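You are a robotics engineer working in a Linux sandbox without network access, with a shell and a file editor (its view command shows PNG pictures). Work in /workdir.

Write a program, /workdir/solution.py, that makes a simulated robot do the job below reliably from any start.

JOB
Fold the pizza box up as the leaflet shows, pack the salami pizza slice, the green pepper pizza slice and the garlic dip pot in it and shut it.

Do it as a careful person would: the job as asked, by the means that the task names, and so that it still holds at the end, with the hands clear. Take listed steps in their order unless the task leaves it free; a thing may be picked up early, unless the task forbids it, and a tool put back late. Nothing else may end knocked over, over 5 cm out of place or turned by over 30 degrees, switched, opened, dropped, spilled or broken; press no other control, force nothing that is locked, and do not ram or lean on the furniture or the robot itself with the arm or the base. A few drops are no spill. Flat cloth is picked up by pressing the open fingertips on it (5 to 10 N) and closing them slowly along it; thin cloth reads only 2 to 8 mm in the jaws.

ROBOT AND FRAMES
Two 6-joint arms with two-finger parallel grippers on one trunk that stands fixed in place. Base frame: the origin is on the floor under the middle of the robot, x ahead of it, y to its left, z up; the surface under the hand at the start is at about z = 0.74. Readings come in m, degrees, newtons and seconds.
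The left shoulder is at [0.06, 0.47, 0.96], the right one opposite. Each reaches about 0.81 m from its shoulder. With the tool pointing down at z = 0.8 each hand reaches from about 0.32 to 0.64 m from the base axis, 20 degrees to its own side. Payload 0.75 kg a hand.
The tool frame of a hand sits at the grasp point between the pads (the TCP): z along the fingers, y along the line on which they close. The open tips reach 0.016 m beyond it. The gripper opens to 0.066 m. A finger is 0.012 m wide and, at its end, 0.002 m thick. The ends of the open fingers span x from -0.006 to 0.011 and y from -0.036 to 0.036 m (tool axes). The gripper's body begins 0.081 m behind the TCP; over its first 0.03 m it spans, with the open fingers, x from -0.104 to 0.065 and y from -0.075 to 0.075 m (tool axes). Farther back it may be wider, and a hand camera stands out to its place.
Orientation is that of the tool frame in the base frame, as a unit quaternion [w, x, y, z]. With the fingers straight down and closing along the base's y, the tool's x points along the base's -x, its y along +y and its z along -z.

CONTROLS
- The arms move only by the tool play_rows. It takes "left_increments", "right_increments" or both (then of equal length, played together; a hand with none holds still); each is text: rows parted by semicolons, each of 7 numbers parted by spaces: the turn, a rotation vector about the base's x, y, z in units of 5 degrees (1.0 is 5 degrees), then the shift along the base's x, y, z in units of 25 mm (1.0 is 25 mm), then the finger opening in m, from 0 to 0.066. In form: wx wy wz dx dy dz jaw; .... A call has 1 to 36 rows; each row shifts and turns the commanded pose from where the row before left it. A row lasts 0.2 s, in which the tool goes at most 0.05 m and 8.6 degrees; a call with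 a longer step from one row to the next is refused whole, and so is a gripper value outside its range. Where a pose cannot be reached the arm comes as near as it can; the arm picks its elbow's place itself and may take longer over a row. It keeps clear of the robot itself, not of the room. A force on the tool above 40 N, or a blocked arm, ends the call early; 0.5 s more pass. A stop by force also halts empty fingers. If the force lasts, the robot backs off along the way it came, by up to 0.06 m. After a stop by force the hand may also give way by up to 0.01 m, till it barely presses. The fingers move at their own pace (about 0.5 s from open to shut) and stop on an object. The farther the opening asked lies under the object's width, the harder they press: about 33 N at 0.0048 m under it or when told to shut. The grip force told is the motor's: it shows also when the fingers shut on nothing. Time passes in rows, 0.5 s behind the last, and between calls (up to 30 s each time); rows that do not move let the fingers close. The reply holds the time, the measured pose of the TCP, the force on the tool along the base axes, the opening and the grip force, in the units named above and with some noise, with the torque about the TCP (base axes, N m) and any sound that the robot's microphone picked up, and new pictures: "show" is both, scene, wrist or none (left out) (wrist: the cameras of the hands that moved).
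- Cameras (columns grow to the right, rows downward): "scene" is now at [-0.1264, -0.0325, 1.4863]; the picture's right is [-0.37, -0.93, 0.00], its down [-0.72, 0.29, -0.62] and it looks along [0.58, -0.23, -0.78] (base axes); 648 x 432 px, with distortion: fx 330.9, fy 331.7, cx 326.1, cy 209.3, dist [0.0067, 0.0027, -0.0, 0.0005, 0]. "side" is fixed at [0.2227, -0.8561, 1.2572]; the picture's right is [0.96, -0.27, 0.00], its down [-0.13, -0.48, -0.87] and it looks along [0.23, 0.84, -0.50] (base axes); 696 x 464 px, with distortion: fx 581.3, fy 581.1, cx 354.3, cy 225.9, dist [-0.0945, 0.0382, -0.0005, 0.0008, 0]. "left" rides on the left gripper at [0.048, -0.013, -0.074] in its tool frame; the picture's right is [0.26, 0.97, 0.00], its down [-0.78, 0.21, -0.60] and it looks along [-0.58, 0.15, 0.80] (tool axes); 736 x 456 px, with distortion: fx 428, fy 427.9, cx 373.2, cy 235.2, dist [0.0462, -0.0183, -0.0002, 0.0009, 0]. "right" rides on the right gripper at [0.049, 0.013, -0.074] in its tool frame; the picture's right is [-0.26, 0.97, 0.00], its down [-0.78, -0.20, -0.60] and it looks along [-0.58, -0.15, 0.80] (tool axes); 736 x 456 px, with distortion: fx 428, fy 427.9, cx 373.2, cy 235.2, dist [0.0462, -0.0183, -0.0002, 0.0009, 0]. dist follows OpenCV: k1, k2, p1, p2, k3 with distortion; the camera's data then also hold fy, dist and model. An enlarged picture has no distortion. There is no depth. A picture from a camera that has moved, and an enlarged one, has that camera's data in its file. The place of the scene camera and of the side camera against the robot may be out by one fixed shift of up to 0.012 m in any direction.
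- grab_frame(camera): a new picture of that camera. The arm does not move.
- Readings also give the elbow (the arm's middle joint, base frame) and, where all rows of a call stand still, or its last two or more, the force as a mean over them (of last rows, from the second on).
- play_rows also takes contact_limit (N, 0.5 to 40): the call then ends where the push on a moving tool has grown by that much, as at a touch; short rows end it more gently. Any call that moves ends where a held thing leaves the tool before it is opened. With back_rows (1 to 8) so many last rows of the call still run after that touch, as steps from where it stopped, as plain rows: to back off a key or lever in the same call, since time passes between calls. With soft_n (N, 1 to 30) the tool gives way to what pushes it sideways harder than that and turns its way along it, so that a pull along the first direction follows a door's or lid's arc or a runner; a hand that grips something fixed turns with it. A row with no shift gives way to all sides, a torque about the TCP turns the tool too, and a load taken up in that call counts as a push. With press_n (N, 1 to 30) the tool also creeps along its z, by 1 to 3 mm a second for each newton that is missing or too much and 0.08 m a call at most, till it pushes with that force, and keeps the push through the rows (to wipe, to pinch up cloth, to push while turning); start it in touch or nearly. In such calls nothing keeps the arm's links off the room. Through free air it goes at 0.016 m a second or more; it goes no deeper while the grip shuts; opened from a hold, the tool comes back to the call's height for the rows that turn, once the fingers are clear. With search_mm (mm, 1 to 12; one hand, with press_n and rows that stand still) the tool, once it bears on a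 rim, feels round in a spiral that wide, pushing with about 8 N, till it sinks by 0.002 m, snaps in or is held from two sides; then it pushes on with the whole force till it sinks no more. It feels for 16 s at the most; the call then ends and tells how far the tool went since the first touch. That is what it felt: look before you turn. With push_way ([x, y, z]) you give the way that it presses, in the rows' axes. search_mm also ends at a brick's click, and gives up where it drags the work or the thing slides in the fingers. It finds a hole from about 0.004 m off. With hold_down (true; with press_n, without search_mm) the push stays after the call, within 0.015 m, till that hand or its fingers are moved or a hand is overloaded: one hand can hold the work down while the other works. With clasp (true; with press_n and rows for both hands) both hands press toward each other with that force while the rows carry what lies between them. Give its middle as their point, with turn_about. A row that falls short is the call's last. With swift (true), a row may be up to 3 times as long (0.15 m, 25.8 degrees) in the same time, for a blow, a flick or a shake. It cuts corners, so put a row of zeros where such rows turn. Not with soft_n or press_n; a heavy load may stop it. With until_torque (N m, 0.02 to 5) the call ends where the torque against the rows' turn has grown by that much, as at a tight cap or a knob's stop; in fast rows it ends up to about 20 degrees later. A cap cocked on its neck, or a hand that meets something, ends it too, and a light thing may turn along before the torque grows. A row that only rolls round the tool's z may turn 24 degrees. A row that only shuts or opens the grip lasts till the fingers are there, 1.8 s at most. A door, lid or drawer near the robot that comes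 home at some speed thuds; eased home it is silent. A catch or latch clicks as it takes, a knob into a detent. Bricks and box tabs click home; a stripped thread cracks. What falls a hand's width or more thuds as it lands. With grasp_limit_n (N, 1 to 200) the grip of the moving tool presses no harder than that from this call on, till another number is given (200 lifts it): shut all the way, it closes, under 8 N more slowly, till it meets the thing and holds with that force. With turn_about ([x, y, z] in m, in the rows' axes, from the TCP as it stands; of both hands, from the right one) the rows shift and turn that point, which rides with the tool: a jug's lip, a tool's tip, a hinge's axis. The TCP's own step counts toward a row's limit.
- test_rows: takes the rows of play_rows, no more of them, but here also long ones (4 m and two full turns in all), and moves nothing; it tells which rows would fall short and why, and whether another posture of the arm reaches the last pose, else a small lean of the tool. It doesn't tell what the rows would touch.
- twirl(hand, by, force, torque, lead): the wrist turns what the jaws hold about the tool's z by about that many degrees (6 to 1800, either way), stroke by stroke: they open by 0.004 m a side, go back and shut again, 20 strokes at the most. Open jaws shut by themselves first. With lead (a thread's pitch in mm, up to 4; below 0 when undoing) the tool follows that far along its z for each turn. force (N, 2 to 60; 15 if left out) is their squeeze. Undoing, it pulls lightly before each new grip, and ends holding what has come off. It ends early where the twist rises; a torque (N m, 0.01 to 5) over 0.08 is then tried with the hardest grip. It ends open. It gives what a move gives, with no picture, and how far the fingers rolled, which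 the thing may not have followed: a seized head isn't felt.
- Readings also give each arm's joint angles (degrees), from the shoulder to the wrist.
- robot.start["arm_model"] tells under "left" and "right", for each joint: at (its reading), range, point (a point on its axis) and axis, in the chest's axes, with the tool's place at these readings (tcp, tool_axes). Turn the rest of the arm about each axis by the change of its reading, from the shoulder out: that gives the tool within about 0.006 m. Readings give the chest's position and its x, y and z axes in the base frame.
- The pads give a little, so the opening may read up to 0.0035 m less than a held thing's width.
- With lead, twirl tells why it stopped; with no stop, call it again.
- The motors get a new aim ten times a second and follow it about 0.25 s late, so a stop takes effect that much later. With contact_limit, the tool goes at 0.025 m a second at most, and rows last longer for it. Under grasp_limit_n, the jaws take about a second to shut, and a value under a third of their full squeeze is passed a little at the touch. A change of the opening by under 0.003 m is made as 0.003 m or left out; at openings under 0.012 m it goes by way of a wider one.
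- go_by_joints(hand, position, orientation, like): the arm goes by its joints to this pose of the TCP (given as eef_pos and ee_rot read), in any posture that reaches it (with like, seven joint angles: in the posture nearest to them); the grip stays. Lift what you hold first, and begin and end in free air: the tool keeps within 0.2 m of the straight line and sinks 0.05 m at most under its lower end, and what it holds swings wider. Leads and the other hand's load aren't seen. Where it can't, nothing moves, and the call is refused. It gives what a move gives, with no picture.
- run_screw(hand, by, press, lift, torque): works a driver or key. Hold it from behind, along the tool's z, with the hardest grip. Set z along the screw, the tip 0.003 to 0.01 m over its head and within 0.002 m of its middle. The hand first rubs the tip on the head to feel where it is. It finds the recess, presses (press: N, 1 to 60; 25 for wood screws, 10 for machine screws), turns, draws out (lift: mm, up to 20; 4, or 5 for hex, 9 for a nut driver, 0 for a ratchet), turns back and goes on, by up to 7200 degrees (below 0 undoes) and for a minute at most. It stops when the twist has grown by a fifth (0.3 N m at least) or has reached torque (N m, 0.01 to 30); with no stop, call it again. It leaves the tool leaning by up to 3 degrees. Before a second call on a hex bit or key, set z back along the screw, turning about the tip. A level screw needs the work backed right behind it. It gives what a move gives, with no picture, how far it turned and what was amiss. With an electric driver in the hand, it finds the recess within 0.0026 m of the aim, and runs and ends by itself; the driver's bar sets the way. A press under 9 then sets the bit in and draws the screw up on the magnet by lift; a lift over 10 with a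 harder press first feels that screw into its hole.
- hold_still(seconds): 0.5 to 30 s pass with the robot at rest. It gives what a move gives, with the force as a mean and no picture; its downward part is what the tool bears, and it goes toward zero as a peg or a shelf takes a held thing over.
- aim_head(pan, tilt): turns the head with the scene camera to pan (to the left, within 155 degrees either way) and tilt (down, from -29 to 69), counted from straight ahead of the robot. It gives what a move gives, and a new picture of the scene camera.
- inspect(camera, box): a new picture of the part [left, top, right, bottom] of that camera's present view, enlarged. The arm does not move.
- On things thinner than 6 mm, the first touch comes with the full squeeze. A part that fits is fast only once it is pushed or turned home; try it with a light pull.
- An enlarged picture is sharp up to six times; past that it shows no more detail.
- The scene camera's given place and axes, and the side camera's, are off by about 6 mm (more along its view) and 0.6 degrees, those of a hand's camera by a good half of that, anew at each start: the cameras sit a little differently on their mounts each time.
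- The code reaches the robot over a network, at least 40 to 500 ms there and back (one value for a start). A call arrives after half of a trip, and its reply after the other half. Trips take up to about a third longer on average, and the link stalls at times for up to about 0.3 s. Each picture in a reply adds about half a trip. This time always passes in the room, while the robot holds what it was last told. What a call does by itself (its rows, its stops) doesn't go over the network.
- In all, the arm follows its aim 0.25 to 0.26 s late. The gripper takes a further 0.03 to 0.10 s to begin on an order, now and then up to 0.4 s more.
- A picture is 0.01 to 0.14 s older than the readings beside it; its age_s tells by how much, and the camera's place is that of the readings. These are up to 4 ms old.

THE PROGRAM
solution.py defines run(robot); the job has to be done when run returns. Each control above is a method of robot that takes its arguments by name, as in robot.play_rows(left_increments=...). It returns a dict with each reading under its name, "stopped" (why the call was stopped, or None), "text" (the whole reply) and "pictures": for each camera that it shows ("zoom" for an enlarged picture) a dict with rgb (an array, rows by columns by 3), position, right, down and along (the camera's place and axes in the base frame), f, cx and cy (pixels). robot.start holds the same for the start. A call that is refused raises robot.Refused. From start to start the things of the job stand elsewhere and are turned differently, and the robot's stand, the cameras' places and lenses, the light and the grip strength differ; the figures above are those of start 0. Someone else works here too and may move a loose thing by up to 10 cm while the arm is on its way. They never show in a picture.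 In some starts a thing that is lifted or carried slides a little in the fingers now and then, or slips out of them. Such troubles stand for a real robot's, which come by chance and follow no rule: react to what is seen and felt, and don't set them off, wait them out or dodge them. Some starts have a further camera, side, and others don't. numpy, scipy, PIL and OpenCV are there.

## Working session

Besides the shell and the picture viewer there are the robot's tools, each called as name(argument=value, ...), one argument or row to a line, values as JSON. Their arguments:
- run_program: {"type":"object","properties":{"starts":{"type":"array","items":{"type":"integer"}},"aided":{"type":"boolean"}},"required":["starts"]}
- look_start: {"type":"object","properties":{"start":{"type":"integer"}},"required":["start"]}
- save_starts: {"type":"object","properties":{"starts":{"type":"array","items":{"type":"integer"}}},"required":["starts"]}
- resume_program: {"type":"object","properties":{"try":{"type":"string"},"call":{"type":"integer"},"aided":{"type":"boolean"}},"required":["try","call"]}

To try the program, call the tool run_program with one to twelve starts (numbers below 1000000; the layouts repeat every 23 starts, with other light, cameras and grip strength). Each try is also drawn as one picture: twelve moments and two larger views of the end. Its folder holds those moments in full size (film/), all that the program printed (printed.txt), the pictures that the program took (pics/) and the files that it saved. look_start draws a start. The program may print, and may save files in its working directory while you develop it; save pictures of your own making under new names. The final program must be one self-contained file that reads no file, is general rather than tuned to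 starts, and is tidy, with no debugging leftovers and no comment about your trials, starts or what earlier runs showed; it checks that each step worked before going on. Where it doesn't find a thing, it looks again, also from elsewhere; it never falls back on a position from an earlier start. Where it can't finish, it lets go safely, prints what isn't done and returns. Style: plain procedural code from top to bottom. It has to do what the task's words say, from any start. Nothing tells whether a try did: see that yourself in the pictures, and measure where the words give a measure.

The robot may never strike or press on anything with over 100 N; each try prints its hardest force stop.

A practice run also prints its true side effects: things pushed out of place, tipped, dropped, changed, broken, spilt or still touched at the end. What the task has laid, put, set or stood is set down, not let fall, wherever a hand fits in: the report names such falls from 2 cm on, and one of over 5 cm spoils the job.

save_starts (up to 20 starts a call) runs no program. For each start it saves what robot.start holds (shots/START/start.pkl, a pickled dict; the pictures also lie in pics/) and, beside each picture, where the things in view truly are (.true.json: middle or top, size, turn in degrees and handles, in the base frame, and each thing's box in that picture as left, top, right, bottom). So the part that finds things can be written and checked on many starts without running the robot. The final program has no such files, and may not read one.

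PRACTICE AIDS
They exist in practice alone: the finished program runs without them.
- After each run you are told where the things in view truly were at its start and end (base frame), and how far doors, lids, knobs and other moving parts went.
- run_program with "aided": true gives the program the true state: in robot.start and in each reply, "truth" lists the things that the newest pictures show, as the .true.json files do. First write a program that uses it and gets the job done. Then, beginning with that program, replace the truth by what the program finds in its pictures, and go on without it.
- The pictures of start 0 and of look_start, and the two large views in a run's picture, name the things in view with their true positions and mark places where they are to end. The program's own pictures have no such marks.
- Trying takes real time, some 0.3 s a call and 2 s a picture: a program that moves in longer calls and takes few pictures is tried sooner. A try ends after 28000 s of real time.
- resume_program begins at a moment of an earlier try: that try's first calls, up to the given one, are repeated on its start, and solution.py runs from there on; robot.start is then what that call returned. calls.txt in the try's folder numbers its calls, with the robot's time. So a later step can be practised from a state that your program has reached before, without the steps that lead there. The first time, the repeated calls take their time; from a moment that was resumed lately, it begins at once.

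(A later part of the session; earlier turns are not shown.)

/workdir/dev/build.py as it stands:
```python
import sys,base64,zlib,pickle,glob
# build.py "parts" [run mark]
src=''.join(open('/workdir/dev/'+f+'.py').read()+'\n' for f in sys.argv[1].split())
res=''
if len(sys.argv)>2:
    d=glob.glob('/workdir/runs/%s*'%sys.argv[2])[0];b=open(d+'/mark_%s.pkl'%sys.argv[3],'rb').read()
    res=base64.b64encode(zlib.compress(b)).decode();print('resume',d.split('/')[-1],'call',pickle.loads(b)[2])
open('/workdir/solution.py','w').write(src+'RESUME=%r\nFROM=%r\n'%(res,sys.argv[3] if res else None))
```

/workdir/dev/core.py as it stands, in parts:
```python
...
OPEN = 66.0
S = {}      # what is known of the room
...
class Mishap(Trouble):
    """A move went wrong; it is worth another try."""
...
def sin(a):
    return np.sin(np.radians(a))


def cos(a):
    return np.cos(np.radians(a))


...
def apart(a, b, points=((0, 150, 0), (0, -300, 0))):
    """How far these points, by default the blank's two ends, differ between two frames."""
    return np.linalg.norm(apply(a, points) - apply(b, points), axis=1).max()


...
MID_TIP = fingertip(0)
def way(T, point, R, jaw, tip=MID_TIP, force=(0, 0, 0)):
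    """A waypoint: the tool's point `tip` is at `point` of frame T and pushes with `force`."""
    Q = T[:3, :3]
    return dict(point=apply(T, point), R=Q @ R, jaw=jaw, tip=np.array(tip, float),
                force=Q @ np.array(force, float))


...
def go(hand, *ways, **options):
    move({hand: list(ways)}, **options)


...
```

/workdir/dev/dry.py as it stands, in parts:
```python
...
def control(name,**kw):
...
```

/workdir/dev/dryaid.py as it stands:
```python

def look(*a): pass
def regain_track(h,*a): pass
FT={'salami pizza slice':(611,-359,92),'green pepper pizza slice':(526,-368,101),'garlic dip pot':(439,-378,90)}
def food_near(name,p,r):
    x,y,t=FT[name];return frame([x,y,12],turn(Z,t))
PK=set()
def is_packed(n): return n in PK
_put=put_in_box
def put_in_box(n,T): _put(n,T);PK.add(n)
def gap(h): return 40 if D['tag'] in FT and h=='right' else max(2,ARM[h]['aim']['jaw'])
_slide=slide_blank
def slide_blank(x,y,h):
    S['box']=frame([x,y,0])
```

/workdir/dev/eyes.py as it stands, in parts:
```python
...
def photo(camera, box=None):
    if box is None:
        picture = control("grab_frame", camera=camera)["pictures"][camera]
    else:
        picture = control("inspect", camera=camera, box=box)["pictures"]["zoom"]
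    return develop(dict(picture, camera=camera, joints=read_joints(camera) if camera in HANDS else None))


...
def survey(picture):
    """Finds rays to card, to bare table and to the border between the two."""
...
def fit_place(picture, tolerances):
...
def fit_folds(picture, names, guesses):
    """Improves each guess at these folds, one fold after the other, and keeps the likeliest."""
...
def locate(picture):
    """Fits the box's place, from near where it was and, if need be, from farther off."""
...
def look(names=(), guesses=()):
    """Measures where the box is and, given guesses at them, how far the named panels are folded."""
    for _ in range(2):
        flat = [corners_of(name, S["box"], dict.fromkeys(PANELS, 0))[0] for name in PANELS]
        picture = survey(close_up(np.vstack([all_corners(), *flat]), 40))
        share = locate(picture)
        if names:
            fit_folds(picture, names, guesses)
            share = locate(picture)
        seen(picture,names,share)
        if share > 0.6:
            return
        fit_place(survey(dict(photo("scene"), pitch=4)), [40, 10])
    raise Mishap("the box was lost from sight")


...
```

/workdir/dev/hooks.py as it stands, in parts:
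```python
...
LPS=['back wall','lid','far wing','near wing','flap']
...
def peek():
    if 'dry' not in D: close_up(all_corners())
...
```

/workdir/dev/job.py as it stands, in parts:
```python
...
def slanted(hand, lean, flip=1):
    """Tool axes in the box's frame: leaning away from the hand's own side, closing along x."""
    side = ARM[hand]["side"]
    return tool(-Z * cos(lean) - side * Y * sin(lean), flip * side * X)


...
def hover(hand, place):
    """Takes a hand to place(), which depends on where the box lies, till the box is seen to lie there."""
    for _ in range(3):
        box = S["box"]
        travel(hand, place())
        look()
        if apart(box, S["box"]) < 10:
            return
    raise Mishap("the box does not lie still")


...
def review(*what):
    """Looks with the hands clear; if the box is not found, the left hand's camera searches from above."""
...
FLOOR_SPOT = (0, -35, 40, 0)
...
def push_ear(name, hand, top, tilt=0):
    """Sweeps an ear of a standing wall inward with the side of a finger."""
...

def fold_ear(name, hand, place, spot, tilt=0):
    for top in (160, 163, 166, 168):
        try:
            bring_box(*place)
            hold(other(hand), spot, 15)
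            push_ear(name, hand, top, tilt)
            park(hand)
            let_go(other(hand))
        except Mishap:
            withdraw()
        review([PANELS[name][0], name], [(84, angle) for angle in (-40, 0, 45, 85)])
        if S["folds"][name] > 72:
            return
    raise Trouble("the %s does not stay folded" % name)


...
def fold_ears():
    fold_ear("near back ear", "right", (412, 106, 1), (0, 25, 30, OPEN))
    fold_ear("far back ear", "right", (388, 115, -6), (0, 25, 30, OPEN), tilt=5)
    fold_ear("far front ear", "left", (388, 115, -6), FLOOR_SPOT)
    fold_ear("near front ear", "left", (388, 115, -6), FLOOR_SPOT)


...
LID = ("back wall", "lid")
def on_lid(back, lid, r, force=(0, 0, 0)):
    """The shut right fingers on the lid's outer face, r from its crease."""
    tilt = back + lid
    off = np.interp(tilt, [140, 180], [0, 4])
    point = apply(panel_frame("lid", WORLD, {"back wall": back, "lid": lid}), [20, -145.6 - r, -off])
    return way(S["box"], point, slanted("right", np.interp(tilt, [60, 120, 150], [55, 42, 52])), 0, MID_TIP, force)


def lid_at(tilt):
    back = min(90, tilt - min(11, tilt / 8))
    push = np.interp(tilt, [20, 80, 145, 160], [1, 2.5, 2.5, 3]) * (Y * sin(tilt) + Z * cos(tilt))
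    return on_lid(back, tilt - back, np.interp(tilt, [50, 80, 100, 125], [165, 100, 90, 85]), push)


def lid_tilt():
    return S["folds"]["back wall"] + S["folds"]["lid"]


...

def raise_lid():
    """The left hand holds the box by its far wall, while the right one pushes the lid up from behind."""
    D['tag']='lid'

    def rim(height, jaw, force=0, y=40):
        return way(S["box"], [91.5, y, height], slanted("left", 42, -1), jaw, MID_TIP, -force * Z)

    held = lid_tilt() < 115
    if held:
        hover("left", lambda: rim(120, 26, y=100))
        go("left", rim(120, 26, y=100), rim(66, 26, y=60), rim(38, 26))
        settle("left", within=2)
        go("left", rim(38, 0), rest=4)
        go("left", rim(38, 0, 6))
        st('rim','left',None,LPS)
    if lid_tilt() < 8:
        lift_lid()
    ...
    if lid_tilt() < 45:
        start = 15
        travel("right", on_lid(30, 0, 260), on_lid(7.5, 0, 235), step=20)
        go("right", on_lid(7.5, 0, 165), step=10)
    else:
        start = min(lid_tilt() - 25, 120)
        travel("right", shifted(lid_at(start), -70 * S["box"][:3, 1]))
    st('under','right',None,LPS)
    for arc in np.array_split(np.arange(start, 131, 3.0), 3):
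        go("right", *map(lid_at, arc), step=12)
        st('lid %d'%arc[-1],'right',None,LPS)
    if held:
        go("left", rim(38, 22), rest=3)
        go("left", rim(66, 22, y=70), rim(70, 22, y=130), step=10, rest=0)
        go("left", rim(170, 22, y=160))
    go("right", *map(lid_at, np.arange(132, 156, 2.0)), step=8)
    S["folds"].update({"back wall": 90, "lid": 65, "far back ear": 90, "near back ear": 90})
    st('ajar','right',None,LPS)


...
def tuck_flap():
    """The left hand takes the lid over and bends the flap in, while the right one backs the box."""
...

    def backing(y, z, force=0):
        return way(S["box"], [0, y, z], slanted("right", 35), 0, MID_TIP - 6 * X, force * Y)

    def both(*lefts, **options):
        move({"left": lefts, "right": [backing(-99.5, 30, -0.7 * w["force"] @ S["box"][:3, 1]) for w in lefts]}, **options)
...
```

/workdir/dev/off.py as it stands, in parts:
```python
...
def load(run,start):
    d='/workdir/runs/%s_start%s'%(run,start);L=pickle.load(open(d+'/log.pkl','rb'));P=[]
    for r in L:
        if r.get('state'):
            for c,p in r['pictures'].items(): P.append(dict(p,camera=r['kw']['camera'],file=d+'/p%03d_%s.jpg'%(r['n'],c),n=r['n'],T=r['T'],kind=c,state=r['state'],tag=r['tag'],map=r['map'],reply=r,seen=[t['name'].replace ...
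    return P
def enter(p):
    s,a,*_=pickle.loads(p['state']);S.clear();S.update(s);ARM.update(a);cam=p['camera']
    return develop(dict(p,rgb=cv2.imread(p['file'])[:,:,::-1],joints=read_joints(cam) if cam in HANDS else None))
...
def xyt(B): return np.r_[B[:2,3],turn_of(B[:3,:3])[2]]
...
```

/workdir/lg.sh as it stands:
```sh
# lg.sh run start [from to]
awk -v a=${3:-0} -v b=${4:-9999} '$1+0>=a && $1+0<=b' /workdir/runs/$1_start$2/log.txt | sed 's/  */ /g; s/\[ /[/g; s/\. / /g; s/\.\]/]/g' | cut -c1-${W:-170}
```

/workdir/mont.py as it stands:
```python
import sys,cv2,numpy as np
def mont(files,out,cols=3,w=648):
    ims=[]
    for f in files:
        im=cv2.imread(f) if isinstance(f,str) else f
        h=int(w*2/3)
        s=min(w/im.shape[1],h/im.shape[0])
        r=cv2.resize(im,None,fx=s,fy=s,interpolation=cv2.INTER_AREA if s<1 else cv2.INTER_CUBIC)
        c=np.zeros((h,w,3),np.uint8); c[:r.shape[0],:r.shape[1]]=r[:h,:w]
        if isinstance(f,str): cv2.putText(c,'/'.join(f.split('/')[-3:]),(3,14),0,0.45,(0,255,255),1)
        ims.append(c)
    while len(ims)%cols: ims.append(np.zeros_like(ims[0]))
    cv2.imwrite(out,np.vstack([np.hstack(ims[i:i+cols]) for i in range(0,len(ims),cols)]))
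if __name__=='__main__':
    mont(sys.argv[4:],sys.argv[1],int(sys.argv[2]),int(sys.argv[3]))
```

resume_program(
  try="045_start40",
  call=555,
  aided=true,
)

```text
start 40: the program ran to its end; ended at 1182 s after 13 calls; force stops 0; side effects: pizza box lid is still touched; pizza box left side is still touched; picture: runs/047_start40/film.png
truly, at the start (base frame, m): pizza box middle [0.473, 0.1, 0.741], turned -174.0 degrees; salami pizza slice middle [0.569, -0.378, 0.762], turned 97.0 degrees; pizza box inside top [0.473, 0.099, 0.743], turned -174.0 degrees; green pepper pizza slice middle [0.486, -0.396, 0.762], turned 106.0 degrees; garlic dip pot middle [0.4, -0.415, 0.763], turned -78.0 degrees; pizza box right back ear middle [0.371, -0.032, 0.741], turned to 0.0 degrees (shut 90.0, open 0.0); pizza box right side middle [0.358, 0.088, 0.741], turned to 0.0 degrees (shut 90.0, open 0.0); pizza box right lid wing middle [0.393, -0.15, 0.741], turned to 0.0 degrees (shut 90.0, open 0.0); pizza box back wall middle [0.486, -0.02, 0.741], turned to -0.0 degrees (shut 90.0, open 0.0); pizza board middle [0.486, -0.396, 0.746], turned -78.0 degrees; pizza box lid flap middle [0.51, -0.246, 0.741], turned to 0.0 degrees (shut 90.0, open 0.0); pizza box lid middle [0.498, -0.136, 0.741], turned to 0.0 degrees (shut 90.0, open 0.0); pizza box right front ear middle [0.345, 0.21, 0.741], turned to -0.0 degrees (shut 90.0, open 0.0); pizza box front wall middle [0.46, 0.221, 0.741], turned to -0.0 degrees (shut 90.0, open 0.0); pizza box left back ear middle [0.601, -0.007, 0.741], turned to 0.0 degrees (shut 90.0, open 0.0); pizza box wall top middle [0.457, 0.249, 0.741], turned to -0.0 degrees (shut 90.0, open 0.0)
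truly, at the end (base frame, m): pizza box middle [0.353, 0.097, 0.741], turned 175.0 degrees; salami pizza slice middle [0.394, 0.08, 0.753], turned 72.0 degrees; pizza box inside top [0.353, 0.095, 0.743], turned 175.0 degrees; green pepper pizza slice middle [0.308, 0.087, 0.753], turned 99.0 degrees; garlic dip pot middle [0.356, 0.136, 0.754], turned -83.0 degrees; pizza box left side middle [0.445, 0.088, 0.766], turned to 89.3 degrees (shut 90.0, open 0.0); pizza box lid middle [0.343, -0.018, 0.846], turned to 87.6 degrees (shut 90.0, open 0.0); pizza box left front ear middle [0.424, 0.184, 0.766], turned to 89.6 degrees (shut 90.0, open 0.0); pizza box lid flap middle [0.347, 0.029, 0.931], turned to 77.5 degrees (shut 90.0, open 0.0); pizza box left lid wing middle [0.429, -0.007, 0.843], turned to 95.8 degrees (shut 90.0, open 0.0); pizza box wall top middle [0.362, 0.19, 0.791], turned to 89.1 degrees (shut 90.0, open 0.0); pizza box inner wall middle [0.362, 0.186, 0.766], turned to 90.1 degrees (shut 90.0, open 0.0); pizza box front wall middle [0.362, 0.193, 0.766], turned to 89.4 degrees (shut 90.0, open 0.0); pizza box right lid wing middle [0.257, 0.01, 0.843], turned to 89.2 degrees (shut 90.0, open 0.0); pizza box left back ear middle [0.409, -0.004, 0.766], turned to 84.7 degrees (shut 90.0, open 0.0); pizza box back wall middle [0.342, -0.022, 0.75], turned to 19.8 degrees (shut 90.0, open 0.0)
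truly, parts that move: pizza box right back ear turns from 90 (shut) to 0 (open) degrees: 0 at the start, 0 to 86.4 on the way, 86.4 at the end; pizza box right side turns from 90 (shut) to 0 (open) degrees: 0 at the start, 0 to 90.1 on the way, 90 at the end; pizza box right lid wing turns from 90 (shut) to 0 (open) degrees: 0 at the start, 0 to 89.2 on the way, 89.2 at the end; pizza box back wall turns from 90 (shut) to 0 (open) degrees: -0 at the start, -0 to 28.7 on the way, 19.8 at the end; pizza box lid flap turns from 90 (shut) to 0 (open) degrees: 0 at the start, 0 to 77.5 on the way, 77.5 at the end; pizza box lid turns from 90 (shut) to 0 (open) degrees: 0 at the start, 0 to 87.7 on the way, 87.6 at the end; pizza box right front ear turns from 90 (shut) to 0 (open) degrees: -0 at the start, -0 to -0 on the way, -0 at the end; pizza box front wall turns from 90 (shut) to 0 (open) degrees: -0 at the start, -0 to 89.4 on the way, 89.4 at the end
```

```bash
cd /workdir; W=190 sh lg.sh 047 40; ls runs/047_start40/*.jpg; python3 mont.py m.png 2 700 runs/047_start40/p557_zoom.jpg runs/047_start40/p558_left.jpg runs/047_start40/p559_right.jpg runs/047_start40/p560_zoom.jpg
```

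```text
557 jam r [20.6 -106.4 145.4] F [-6 -8 2] gap 0.0 box 2 5 2 25.1 81.5 95.8 89.2 77.5 82.0 86.4 89.1 90.0?
559 jam l [92.4 41.2 35.7] F [0 1 1] gap 2.0 box 2 5 2 25.1 81.5 95.8 89.2 77.5 82.0 86.4? 89.1 90.0?
560 look [350.7 93.8 -5.6] 0.77 err [-2 -3.4 -0.6] back wall 30/25 lid 76/81
563 down r [21.5 -297.8 76.8] F [1 1 4] gap 0.0 box 2 3 1 25.0? 38.1 95.8 89.2 77.5 79.8 86.4? 89.2 90.0
567 up r [20.4 -106.3 145.6] F [-4 -9 1] gap 0.0 box 2 3 1 19.7 87.7 95.8 89.2 77.5 84.6 86.4? 89.3 90.0?
568 look [350.6 93.9 -5.7] 0.74 err [-2.1 -3.3 -0.7] back wall 31/19 lid 75/87
568 END {'front wall': 89.4, 'wall top': 89.1, 'inner wall': 90.1, 'back wall': 19.8, 'lid': 87.6, 'flap': 77.5, 'far side': 89.3, 'near side': 90.0, 'far front ear': 89.6, 'far back ear': 8
runs/047_start40/p556_scene.jpg
runs/047_start40/p557_zoom.jpg
runs/047_start40/p558_left.jpg
runs/047_start40/p559_right.jpg
runs/047_start40/p560_zoom.jpg
runs/047_start40/p562_scene.jpg
runs/047_start40/p563_zoom.jpg
runs/047_start40/p566_scene.jpg
runs/047_start40/p567_zoom.jpg
runs/047_start40/p568_zoom.jpg
```

View /workdir/m.png

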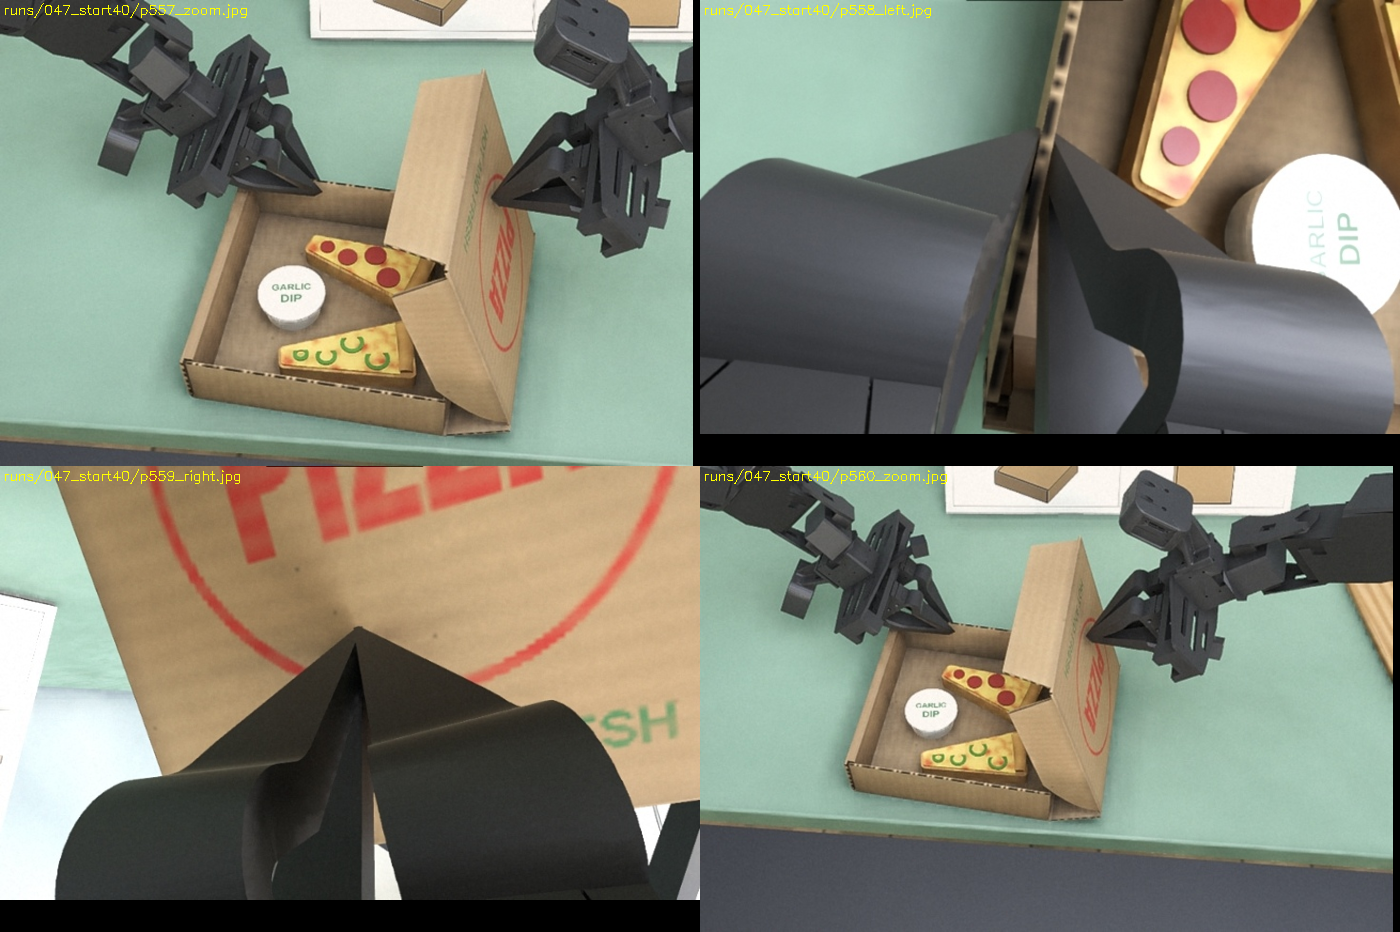

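```bash
cd /workdir/dev && python3 - <<'E'
s=open('job.py').read()
def rep(a,b):
    global s
    assert s.count(a)==1,(s.count(a),a)
    s=s.replace(a,b)
rep('''    def backing(y, z, force=0):
        return way(S["box"], [0, y, z], slanted("right", 35), 0, MID_TIP - 6 * X, force * Y)

''','')
rep('''def lid_at(tilt):
''','''def backing(y, z, force=0, lean=35):
    """The shut right fingers behind the back wall."""
    return way(S["box"], [0, y, z], slanted("right", lean), 0, MID_TIP - 6 * X, force * Y)


def lid_at(tilt):
''')
rep('''def raise_lid():
''','''def push_back_wall():
    """For a lid that has bent at its own crease: the fingers slide down it and push the back wall itself up."""
    back, lid = (S["folds"][name] for name in LID)
    go("right", on_lid(back, lid, 110), on_lid(back, lid, 25), backing(-150, 14, lean=42), step=10)
    st('low','right',None,LPS)
    go("right", backing(-125, 16, 6, 42), backing(-99.5, 30, 6, 42), step=4, rest=3)
    st('wall up','right',None,LPS)
    go("right", backing(-101, 54, 3, 42), step=6, rest=0)


def raise_lid():
''')
rep('''    for arc in np.array_split(np.arange(start, 131, 3.0), 3):
        go("right", *map(lid_at, arc), step=12)
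        st('lid %d'%arc[-1],'right',None,LPS)
''','''    if start < 85:
        for arc in np.array_split(np.arange(start, 91, 3.0), 2):
            go("right", *map(lid_at, arc), step=12)
            st('lid %d'%arc[-1],'right',None,LPS)
        look(LID, [(79, 11), (50, 45), (25, 80)])
        start = 93
        if S["folds"]["lid"] > S["folds"]["back wall"]:
            push_back_wall()
            start = 123
    go("right", *map(lid_at, np.arange(start, 131, 3.0)), step=12)
    st('lid 130','right',None,LPS)
''')
rep('''def fold_ear(name, hand, place, spot, tilt=0):
    for top in (160, 163, 166, 168):
''','''def fold_ear(name, hand, place, spot, top, tilt=0):
    for more in (0, 3, 5, 6):
''')
rep("push_ear(name, hand, top, tilt)\n            park","push_ear(name, hand, top + more, tilt)\n            park")
rep('''    fold_ear("near back ear", "right", (412, 106, 1), (0, 25, 30, OPEN))
    fold_ear("far back ear", "right", (388, 115, -6), (0, 25, 30, OPEN), tilt=5)
    fold_ear("far front ear", "left", (388, 115, -6), FLOOR_SPOT)
    fold_ear("near front ear", "left", (388, 115, -6), FLOOR_SPOT)
''','''    # A back ear that stays short of square rubs on the back wall as this comes up.
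    fold_ear("near back ear", "right", (412, 106, 1), (0, 25, 30, OPEN), 162)
    fold_ear("far back ear", "right", (388, 115, -6), (0, 25, 30, OPEN), 172, tilt=5)
    fold_ear("far front ear", "left", (388, 115, -6), FLOOR_SPOT, 160)
    fold_ear("near front ear", "left", (388, 115, -6), FLOOR_SPOT, 160)
''')
open('job.py','w').write(s)
E
cat > diag2.py <<'E'

LPS[:]=['back wall','lid','far wing','near wing','flap','far back ear','near back ear','far side','near side']
_st=st
def st(*a):
    if a[0]!='    ': peek()
    _st(*a)
def main():
    look(LID, [(79, 11), (50, 45), (25, 80)])
    push_back_wall()
    go("right", *map(lid_at, np.arange(123, 131, 3.0)), step=12)
    st('lid 130','right',None,LPS)
    def rim(height, jaw, force=0, y=40):
        return way(S["box"], [91.5, y, height], slanted("left", 42, -1), jaw, MID_TIP, -force * Z)
    go("left", rim(38, 22), rest=3)
    go("left", rim(66, 22, y=70), rim(70, 22, y=130), step=10, rest=0)
    go("left", rim(170, 22, y=160))
    go("right", *map(lid_at, np.arange(132, 156, 2.0)), step=8)
    S["folds"].update({"back wall": 90, "lid": 65, "far back ear": 90, "near back ear": 90})
    st('ajar','right',None,LPS)
    tuck_flap()
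    control("hold_still", seconds=5)
    review(LID, [(0, 0), (10, 3), (50, 13), (50, 56), (86, 56), (88, 92)])
E
python3 build.py "core eyes job hooks"; python3 dry.py -e "
S['folds'].update({n:90 for n in PANELS if n not in('floor','lid','back wall')});S['box']=frame([350,92,0],turn(Z,-6));park(*HANDS);S['folds'].update({'back wall':25,'lid':80});travel('right',lid_at(90));push_back_wall()" -v | cut -c1-130; python3 build.py "core eyes job hooks diag2" 045_start40 jam
```

```text
 park 37 hh 273  | l  [55 32 58  0 92 55] | r  [14 15 86  0 80 14]
 park 41 hh 300  | l  [  9 -17 130   0  67   0] | r  [  9 -17 130   0  67   0]
 <module> -697 hh 364  | r  [ 46  23 105  71  29 -96]
 push_back_wall 700 hh 363  | r  [  46   35  115  101   25 -133]
 push_back_wall 702 hh 360  | r pan 0 lid [  50   37  105   87   22 -114]
 push_back_wall 704 hh 355  | r pan 0 flap [  50   33  106   80   22 -106]
resume 045_start40 call 555
```

resume_program(
  try="045_start40",
  call=555,
  aided=true,
)

```text
start 40: the program ran to its end; ended at 1243 s after 43 calls; force stops 0; side effects: none; picture: runs/048_start40/film.png
truly, at the start (base frame, m): pizza box middle [0.473, 0.1, 0.741], turned -174.0 degrees; salami pizza slice middle [0.569, -0.378, 0.762], turned 97.0 degrees; pizza box inside top [0.473, 0.099, 0.743], turned -174.0 degrees; green pepper pizza slice middle [0.486, -0.396, 0.762], turned 106.0 degrees; garlic dip pot middle [0.4, -0.415, 0.763], turned -78.0 degrees; pizza box right back ear middle [0.371, -0.032, 0.741], turned to 0.0 degrees (shut 90.0, open 0.0); pizza box right side middle [0.358, 0.088, 0.741], turned to 0.0 degrees (shut 90.0, open 0.0); pizza box right lid wing middle [0.393, -0.15, 0.741], turned to 0.0 degrees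 (shut 90.0, open 0.0); pizza box back wall middle [0.486, -0.02, 0.741], turned to -0.0 degrees (shut 90.0, open 0.0); pizza board middle [0.486, -0.396, 0.746], turned -78.0 degrees; pizza box lid flap middle [0.51, -0.246, 0.741], turned to 0.0 degrees (shut 90.0, open 0.0); pizza box lid middle [0.498, -0.136, 0.741], turned to 0.0 degrees (shut 90.0, open 0.0); pizza box right front ear middle [0.345, 0.21, 0.741], turned to -0.0 degrees (shut 90.0, open 0.0); pizza box front wall middle [0.46, 0.221, 0.741], turned to -0.0 degrees (shut 90.0, open 0.0); pizza box left back ear middle [0.601, -0.007, 0.741], turned to 0.0 degrees (shut 90.0, open 0.0); pizza box wall top middle [0.457, 0.249, 0.741], turned to -0.0 degrees (shut 90.0, open 0.0)
truly, at the end (base frame, m): pizza box middle [0.359, 0.122, 0.741], turned 174.0 degrees; salami pizza slice middle [0.399, 0.102, 0.753], turned 71.0 degrees; pizza box inside top [0.359, 0.12, 0.743], turned 174.0 degrees; green pepper pizza slice middle [0.313, 0.111, 0.753], turned 99.0 degrees; garlic dip pot middle [0.361, 0.16, 0.754], turned -84.0 degrees; pizza board middle [0.486, -0.396, 0.746], turned -78.0 degrees; pizza box wall top middle [0.368, 0.215, 0.791], turned to 86.4 degrees (shut 90.0, open 0.0); pizza box front wall middle [0.368, 0.218, 0.766], turned to 89.4 degrees (shut 90.0, open 0.0); pizza box inner wall middle [0.368, 0.211, 0.767], turned to 92.7 degrees (shut 90.0, open 0.0); pizza box lid flap middle [0.367, 0.206, 0.765], turned to 85.8 degrees (shut 90.0, open 0.0); pizza box left front ear middle [0.429, 0.209, 0.766], turned to 89.6 degrees (shut 90.0, open 0.0); pizza box right side middle [0.268, 0.13, 0.766], turned to 90.8 degrees (shut 90.0, open 0.0); pizza box right lid wing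 middle [0.272, 0.126, 0.769], turned to 88.9 degrees (shut 90.0, open 0.0); pizza box lid middle [0.358, 0.115, 0.788], turned to 94.0 degrees (shut 90.0, open 0.0); pizza box left lid wing middle [0.443, 0.109, 0.769], turned to 95.4 degrees (shut 90.0, open 0.0); pizza box left side middle [0.45, 0.113, 0.766], turned to 91.0 degrees (shut 90.0, open 0.0)
truly, parts that move: pizza box right back ear turns from 90 (shut) to 0 (open) degrees: 0 at the start, 0 to 96.8 on the way, 89.5 at the end; pizza box right side turns from 90 (shut) to 0 (open) degrees: 0 at the start, 0 to 90.8 on the way, 90.8 at the end; pizza box right lid wing turns from 90 (shut) to 0 (open) degrees: 0 at the start, 0 to 90.2 on the way, 88.9 at the end; pizza box back wall turns from 90 (shut) to 0 (open) degrees: -0 at the start, -0 to 87.6 on the way, 87.5 at the end; pizza box lid flap turns from 90 (shut) to 0 (open) degrees: 0 at the start, 0 to 121.6 on the way, 85.8 at the end; pizza box lid turns from 90 (shut) to 0 (open) degrees: 0 at the start, 0 to 94 on the way, 94 at the end; pizza box right front ear turns from 90 (shut) to 0 (open) degrees: -0 at the start, -0 to -0 on the way, -0 at the end; pizza box front wall turns from 90 (shut) to 0 (open) degrees: -0 at the start, -0 to 89.4 on the way, 89.4 at the end
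```

```bash
cd /workdir; W=150 sh lg.sh 048 40
```

```text
556 look [350.4 93.8 -5.3] 0.89 err [-2.3 -3.4 -0.3] back wall 26/25 lid 80/81
558 low r [2.5 -152.1 12.7] F [2 1 4] gap 0.0 box 2 3 0 17.1 69.5 95.8 89.2 77.5? 79.8 86.4 89.2 0?
560 wall up r [-0.1 -106.9 20.7] F [-7 -19 4] gap 0.0 box 12 33 -5 26.1 67.0 95.8 89.2 77.5? 81.4 86.4 88.8 0?
563 lid 130 r [20.3 -44.7 113.4] F [-4 -7 4] gap 0.0 box 5 13 -2 tilt 1 74.7 57.9 94.6 89.2 77.4 93.3 87.5? 89.6 0?
568 ajar r [23.1 -15.1 103 ] F [-2 -5 10] gap 0.0 box 7 28 -1 81.9 61.7 93.6 90.2 77.4 97.5 96.8 90.7 90.8
570 look [357.6 115 -7 ] 0.79 err [-1.8 -6.2 -1 ]
572 look [357.8 115.1 -7.1] 0.73 err [-1.6 -6.1 -1.1]
576 taken l [0.5 46.4 101.1] F [6 -4 -1] gap 51.0 box 1 6 1 85.5 75.7 95.4 89.1? 77.4 89.4 89.4 91.0 90.8?
578 look [357.7 116.3 -6.5] 0.98 err [-1.8 -4.9 -0.5]
581 backed r [-0.3 -100.6 28.8] F [-5 -8 3] gap 0.0 box 2 5 0 85.5 75.7 95.4 89.0 77.4 89.4 89.4 91.0? 90.8?
583 tuck l [-1.2 43.2 99.2] F [1 2 4] gap 32.5 box 1 4 1 85.7 77.1 95.4 89.0 121.6 89.4 89.4 91.0? 90.8?
583 r [-1.3 -97.9 29.1] F [-3 -7 2] gap 0.0 box 1 4 1 
585 tuck l [-1.9 48.3 77 ] F [1 0 2] gap 36.0 box 1 4 1 86.9 83.6 95.4 88.9 116.0 89.5 89.4 91.0? 90.8?
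585 r [-2.7 -97 29.4] F [-2 -6 2] gap 0.0 box 1 4 1 
587 tuck l [0.5 56.5 74.5] F [-6 5 2] gap 59.7 box 1 6 0 87.2 84.5 95.4 88.9 91.4 89.5 89.5 91.0? 90.8?
587 r [-3.4 -95.7 29.9] F [1 5 2] gap 0.0 box 1 6 0 
589 tuck l [0.4 57.1 52.2] F [1 -1 4] gap 59.7 box 1 6 0 87.4 92.5 95.4 88.9? 87.2 89.5 89.5 91.0 90.8?
589 r [-3.5 -96.3 29.3] F [0 2 2] gap 0.0 box 1 6 0 
591 tuck l [0.1 57.1 48.9] F [1 -2 3] gap 59.7 box 1 6 0 87.5 93.7 95.4 88.9? 86.1 89.5 89.5 91.0 90.8?
591 r [-3.6 -96.5 29.1] F [0 2 2] gap 0.0 box 1 6 0 
598 look [355.9 117.9 -5.9] 0.94 err [-2.7 -4.4 0.1] back wall 88/87 lid 93/94
598 END {'front wall': 89.4, 'wall top': 86.4, 'inner wall': 92.7, 'back wall': 87.5, 'lid': 94.0, 'flap': 85.8, 'far side': 91.0, 'near side': 90.8, 
```

```bash
cd /workdir/dev && python3 - <<'E'
s=open('job.py').read()
a=s.index('def push_back_wall');b=s.index('def raise_lid')
s=s[:a]+'''def push_back_wall():
    """For a lid that has bent at its own crease: the fingers slide down it and lift the back wall itself."""
    back, lid = (S["folds"][name] for name in LID)
    go("right", on_lid(back, lid, 110), on_lid(back, lid, 25), backing(-152, 10, lean=42), step=10)
    st('low','right',None,LPS)
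    for arc in np.array_split(np.arange(15, 91, 5.0), 4):
        go("right", *[backing(-99 - 41 * cos(a), 43 * sin(a), 5 * sin(a), 42) for a in arc], step=3, rest=2)
        st('wall %d'%arc[-1],'right',None,LPS)
    go("right", backing(-101, 56, 3, 42), step=6, rest=0)


'''+s[b:]
open('job.py','w').write(s)
E
python3 build.py "core eyes job hooks diag2" 045_start40 jam
```

```text
resume 045_start40 call 555
```

resume_program(
  try="045_start40",
  call=555,
  aided=true,
)

```text
start 40: the program ran to its end; ended at 1251 s after 49 calls; force stops 0; side effects: none; picture: runs/049_start40/film.png
truly, at the start (base frame, m): pizza box middle [0.473, 0.1, 0.741], turned -174.0 degrees; salami pizza slice middle [0.569, -0.378, 0.762], turned 97.0 degrees; pizza box inside top [0.473, 0.099, 0.743], turned -174.0 degrees; green pepper pizza slice middle [0.486, -0.396, 0.762], turned 106.0 degrees; garlic dip pot middle [0.4, -0.415, 0.763], turned -78.0 degrees; pizza box right back ear middle [0.371, -0.032, 0.741], turned to 0.0 degrees (shut 90.0, open 0.0); pizza box right side middle [0.358, 0.088, 0.741], turned to 0.0 degrees (shut 90.0, open 0.0); pizza box right lid wing middle [0.393, -0.15, 0.741], turned to 0.0 degrees (shut 90.0, open 0.0); pizza box back wall middle [0.486, -0.02, 0.741], turned to -0.0 degrees (shut 90.0, open 0.0); pizza board middle [0.486, -0.396, 0.746], turned -78.0 degrees; pizza box lid flap middle [0.51, -0.246, 0.741], turned to 0.0 degrees (shut 90.0, open 0.0); pizza box lid middle [0.498, -0.136, 0.741], turned to 0.0 degrees (shut 90.0, open 0.0); pizza box right front ear middle [0.345, 0.21, 0.741], turned to -0.0 degrees (shut 90.0, open 0.0); pizza box front wall middle [0.46, 0.221, 0.741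], turned to -0.0 degrees (shut 90.0, open 0.0); pizza box left back ear middle [0.601, -0.007, 0.741], turned to 0.0 degrees (shut 90.0, open 0.0); pizza box wall top middle [0.457, 0.249, 0.741], turned to -0.0 degrees (shut 90.0, open 0.0)
truly, at the end (base frame, m): pizza box middle [0.36, 0.12, 0.741], turned 175.0 degrees; salami pizza slice middle [0.4, 0.102, 0.753], turned 71.0 degrees; pizza box inside top [0.36, 0.119, 0.743], turned 175.0 degrees; green pepper pizza slice middle [0.314, 0.11, 0.753], turned 99.0 degrees; garlic dip pot middle [0.362, 0.159, 0.754], turned -84.0 degrees; pizza board middle [0.486, -0.396, 0.746], turned -78.0 degrees; pizza box wall top middle [0.369, 0.214, 0.791], turned to 88.6 degrees (shut 90.0, open 0.0); pizza box front wall middle [0.369, 0.217, 0.766], turned to 89.4 degrees (shut 90.0, open 0.0); pizza box inner wall middle [0.368, 0.21, 0.767], turned to 90.6 degrees (shut 90.0, open 0.0); pizza box lid flap middle [0.368, 0.205, 0.765], turned to 85.7 degrees (shut 90.0, open 0.0); pizza box left front ear middle [0.43, 0.208, 0.765], turned to 89.6 degrees (shut 90.0, open 0.0); pizza box right side middle [0.269, 0.129, 0.766], turned to 90.7 degrees (shut 90.0, open 0.0); pizza box right lid wing middle [0.272, 0.124, 0.769], turned to 88.8 degrees (shut 90.0, open 0.0); pizza box lid middle [0.359, 0.113, 0.788], turned to 94.0 degrees (shut 90.0, open 0.0); pizza box left lid wing middle [0.444, 0.108, 0.769], turned to 95.1 degrees (shut 90.0, open 0.0); pizza box left side middle [0.45, 0.112, 0.766], turned to 91.0 degrees (shut 90.0, open 0.0)
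truly, parts that move: pizza box right back ear turns from 90 (shut) to 0 (open) degrees: 0 at the start, 0 to 96.5 on the way, 89.5 at the end; pizza box right side turns from 90 (shut) to 0 (open) degrees: 0 at the start, 0 to 90.7 on the way, 90.7 at the end; pizza box right lid wing turns from 90 (shut) to 0 (open) degrees: 0 at the start, 0 to 90.3 on the way, 88.8 at the end; pizza box back wall turns from 90 (shut) to 0 (open) degrees: -0 at the start, -0 to 87.6 on the way, 87.6 at the end; pizza box lid flap turns from 90 (shut) to 0 (open) degrees: 0 at the start, 0 to 120.3 on the way, 85.7 at the end; pizza box lid turns from 90 (shut) to 0 (open) degrees: 0 at the start, 0 to 94 on the way, 94 at the end; pizza box right front ear turns from 90 (shut) to 0 (open) degrees: -0 at the start, -0 to -0 on the way, -0 at the end; pizza box front wall turns from 90 (shut) to 0 (open) degrees: -0 at the start, -0 to 89.4 on the way, 89.4 at the end
```

```bash
cd /workdir; W=150 sh lg.sh 049 40 | grep -v "tuck\|^[0-9]* r "
```

```text
556 look [350.4 93.8 -5.3] 0.89 err [-2.3 -3.4 -0.3] back wall 26/25 lid 80/81
558 low r [4.4 -153.8 10 ] F [1 -1 6] gap 0.0 box 2 3 0 16.6 69.0 95.8 89.2 77.5? 79.8 86.4 89.2 0?
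560 wall 30 r [-0 -136.2 17.2] F [0 -2 -9] gap 0.0 box 1 5 -1 21.6 70.5 95.8 89.2 77.5? 80.4 86.4 89.0 0?
562 wall 50 r [-1 -129.9 23.8] F [0 -5 -8] gap 0.0 box 3 11 -2 tilt 1 26.6 65.5 95.8 89.2 77.5? 81.8 86.4 88.8 0?
564 wall 70 r [1.2 -115.7 35 ] F [-2 -10 -1] gap 0.0 box 5 15 -2 46.7 47.2 95.8 89.2 77.5? 85.9 86.8 89.1 0?
566 wall 90 r [-0.4 -99 41.4] F [-5 -11 3] gap 0.0 box 5 15 -2 69.5 47.1 95.8 89.2 77.5? 88.0 88.4 89.1 0?
569 lid 130 r [18.9 -46.4 112.4] F [-4 -9 3] gap 0.0 box 5 13 -2 74.2 57.7 94.2 89.2 77.4 94.3 88.3? 89.4 0?
574 ajar r [22.3 -15.8 102 ] F [-4 -6 11] gap 0.0 box 7 26 0 82.5 62.2 94.2 90.3 77.4 98.5 96.5 90.9 90.7
576 look [357.7 112.7 -6.9] 0.79 err [-1.8 -6.5 -1.9]
578 look [357.9 112.7 -6.9] 0.72 err [-1.5 -6.4 -1.9]
582 taken l [0.2 47 99.7] F [8 -5 -2] gap 51.0 box 1 6 2 85.6 76.2 95.1 89.1? 77.4 89.4 89.4 91.0 90.7?
584 look [357.4 114.2 -6.1] 0.93 err [-2.1 -5 -1.1]
587 backed r [0.4 -99.2 29.5] F [-4 -8 4] gap 0.0 box 2 5 1 85.6 76.1 95.1 89.0 77.4 89.4 89.4 91.0? 90.7?
604 look [356.8 117.1 -5.8] 0.92 err [-3 -3.2 -0.8] back wall 89/87 lid 92/94
604 END {'front wall': 89.4, 'wall top': 88.6, 'inner wall': 90.6, 'back wall': 87.6, 'lid': 94.0, 'flap': 85.7, 'far side': 91.0, 'near side': 90.7, 
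```

```bash
cd /workdir/dev && cat > k12.py <<'E'
exec(open('off.py').read())
for run,s in [('045',s) for s in (40,46,47,48,50,51,52,53,54,55,56)]+[('049',40)]:
    n=int([l for l in open('/workdir/runs/%s_start%d/log.txt'%(run,s)) if ' ajar ' in l][0].split()[0])
    p=[q for q in load(run,s) if q['n']>n][0];pic=survey(enter(p));t=time.time()
    a=locate(pic);b0=xyt(S['box'])
    fit_folds(pic,('back wall','lid'),[(90,66),(30,115)]);b=locate(pic)
    print(s,'%.2f'%a,b0,'%.2f'%b,xyt(S['box']),S['folds']['back wall'],S['folds']['lid'],S['folds']['flap'],'%.1fs'%(time.time()-t),end=' | ')
    fit_folds(pic,('flap','lid'),[(S['folds']['flap'],S['folds']['lid'])]);print('%.2f'%locate(pic),S['folds']['flap'],S['folds']['lid'])
E
python3 k12.py
```

```text
40 0.64 [346.5 100.7  -8.8] 0.59 [348.6 115.1  -8.7] 46.0 111.0 79.0 2.0s | 0.71 90.0 107.0
46 0.79 [348.7  99.3  -5.8] 0.99 [348.9  99.2  -5.9] 91.0 66.0 76.0 1.9s | 0.98 74.0 66.0
47 0.65 [351.6  96.   -7.7] 1.00 [352.5  96.   -7.4] 93.0 68.0 78.0 1.7s | 0.93 77.0 69.0
48 0.77 [350.4 100.5  -5.9] 1.00 [350.7 100.4  -6. ] 91.0 67.0 79.0 1.7s | 1.00 78.0 67.0
50 0.76 [355.3 105.2  -6.5] 1.00 [355.9 106.2  -5.9] 89.0 70.0 76.0 1.8s | 1.00 73.0 70.0
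51 0.81 [354.3 110.5  -4.7] 0.97 [353.4 109.4  -5.5] 91.0 61.0 77.0 2.0s | 0.97 76.0 62.0
52 0.75 [347.2 100.8  -5. ] 0.99 [347.2 100.5  -5. ] 91.0 66.0 78.0 1.6s | 0.99 77.0 66.0
53 0.68 [351.5  98.3  -6.1] 0.87 [351.3  98.5  -5.9] 91.0 67.0 78.0 1.3s | 0.81 77.0 69.0
54 0.80 [354.5  98.1  -6.5] 0.99 [354.7  98.3  -6.4] 91.0 66.0 77.0 1.7s | 0.99 76.0 66.0
55 0.63 [352.1  99.   -7.5] 0.93 [352.7  98.6  -7.5] 94.0 67.0 75.0 1.7s | 0.93 75.0 67.0
56 0.80 [349.8 100.7  -5.9] 0.96 [350.1 100.9  -5.8] 90.0 67.0 78.0 1.4s | 0.94 75.0 67.0
40 0.77 [357.5 112.6  -6.8] 0.92 [357.6 113.1  -6.2] 87.0 65.0 79.0 1.6s | 0.93 77.0 65.0
```

```bash
cd /workdir/dev && python3 - <<'E'
s=open('job.py').read()
def rep(a,b):
    global s
    assert s.count(a)==1,(s.count(a),a)
    s=s.replace(a,b)
rep('''    for arc in np.array_split(np.arange(15, 91, 5.0), 4):
        go("right", *[backing(-99 - 41 * cos(a), 43 * sin(a), 5 * sin(a), 42) for a in arc], step=3, rest=2)
        st('wall %d'%arc[-1],'right',None,LPS)
    go("right", backing(-101, 56, 3, 42), step=6, rest=0)
''','''    go("right", *[backing(-99 - 41 * cos(a), 43 * sin(a), 5 * sin(a), 42) for a in range(15, 91, 5)], step=2, rest=2)
    look(LID, [(70, 47), (88, 47)])
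    go("right", backing(-99, 43, 5, 42), step=3, rest=2)
    st('wall up','right',None,LPS)
    go("right", backing(-100, 56, 3, 42), step=6, rest=0)
''')
rep('''        if S["folds"]["lid"] > S["folds"]["back wall"]:
            push_back_wall()
            start = 123
''','''    if held and S["folds"]["lid"] > S["folds"]["back wall"]:
        push_back_wall()
        start = 123
''')
rep('held = lid_tilt() < 115\n','held = lid_tilt() < 115 or S["folds"]["back wall"] < 45\n')
rep('''    S["folds"].update({"back wall": 90, "lid": 65, "far back ear": 90, "near back ear": 90})
    st('ajar','right',None,LPS)
''','''    S["folds"].update({"back wall": 90, "lid": 66, "far back ear": 90, "near back ear": 90})
    st('ajar','right',None,LPS)
    look(LID, [(90, 66), (30, 115)])
    if S["folds"]["back wall"] < 65:
        raise Mishap("the back wall has not come up")
''')
rep('''        look(LID, [(79, 11), (50, 45), (25, 80)])
''','''        S["folds"].update({"back wall": 79, "lid": 11})
        look(LID, [(79, 11), (50, 45), (25, 80)])
''')
open('job.py','w').write(s)
s=open('eyes.py').read()
rep('''    for _ in range(2):
        flat =''','''    box = S["box"]
    for _ in range(2):
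        flat =''')
rep('''        if share > 0.6:
            return
        fit_place(survey(dict(photo("scene"), pitch=4)), [40, 10])
    raise''','''        if share > 0.6 and apart(box, S["box"], [(0, 0, 0)]) < 150:
            return
        S["box"] = box
        fit_place(survey(dict(photo("scene"), pitch=4)), [40, 10])
    S["box"] = box
    raise''')
open('eyes.py','w').write(s)
E
sed -n '/^def raise_lid/,/^def astride/p' job.py; python3 build.py "core eyes job hooks"; python3 dry.py | grep -v put_in_box | cut -c1-130
```

```text
def raise_lid():
    """The left hand holds the box by its far wall, while the right one pushes the lid up from behind."""
    D['tag']='lid'

    def rim(height, jaw, force=0, y=40):
        return way(S["box"], [91.5, y, height], slanted("left", 42, -1), jaw, MID_TIP, -force * Z)

    held = lid_tilt() < 115 or S["folds"]["back wall"] < 45
    if held:
        hover("left", lambda: rim(120, 26, y=100))
        go("left", rim(120, 26, y=100), rim(66, 26, y=60), rim(38, 26))
        settle("left", within=2)
        go("left", rim(38, 0), rest=4)
        go("left", rim(38, 0, 6))
        st('rim','left',None,LPS)
    if lid_tilt() < 8:
        lift_lid()
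    if lid_tilt() < 8:
        raise Mishap("the lid has not come off the table")
    if lid_tilt() < 45:
        start = 15
        travel("right", on_lid(30, 0, 260), on_lid(7.5, 0, 235), step=20)
        go("right", on_lid(7.5, 0, 165), step=10)
    else:
        start = min(lid_tilt() - 25, 120)
        travel("right", shifted(lid_at(start), -70 * S["box"][:3, 1]))
    st('under','right',None,LPS)
    if start < 85:
        for arc in np.array_split(np.arange(start, 91, 3.0), 2):
            go("right", *map(lid_at, arc), step=12)
            st('lid %d'%arc[-1],'right',None,LPS)
        S["folds"].update({"back wall": 79, "lid": 11})
        look(LID, [(79, 11), (50, 45), (25, 80)])
        start = 93
    if held and S["folds"]["lid"] > S["folds"]["back wall"]:
        push_back_wall()
        start = 123
    go("right", *map(lid_at, np.arange(start, 131, 3.0)), step=12)
    st('lid 130','right',None,LPS)
    if held:
        go("left", rim(38, 22), rest=3)
        go("left", rim(66, 22, y=70), rim(70, 22, y=130), step=10, rest=0)
        go("left", rim(170, 22, y=160))
    go("right", *map(lid_at, np.arange(132, 156, 2.0)), step=8)
    S["folds"].update({"back wall": 90, "lid": 66, "far back ear": 90, "near back ear": 90})
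    st('ajar','right',None,LPS)
    look(LID, [(90, 66), (30, 115)])
    if S["folds"]["back wall"] < 65:
        raise Mishap("the back wall has not come up")


def astride(rise, fold, lid_off=0, flap_off=0, push=0):
far side fold_up 310 hh 12 
roll roll_inner_wall 412 hh 60  | l pan 11 inner wall [ 28  29 110  38  38  -7]
lid raise_lid 746 hh 100  | r pan 0 far wing [ 52  34  90  56  27 -77]
lid raise_lid 752 hh 198  | r pan 0 far wing [  52   40   89   82   25 -102]
```

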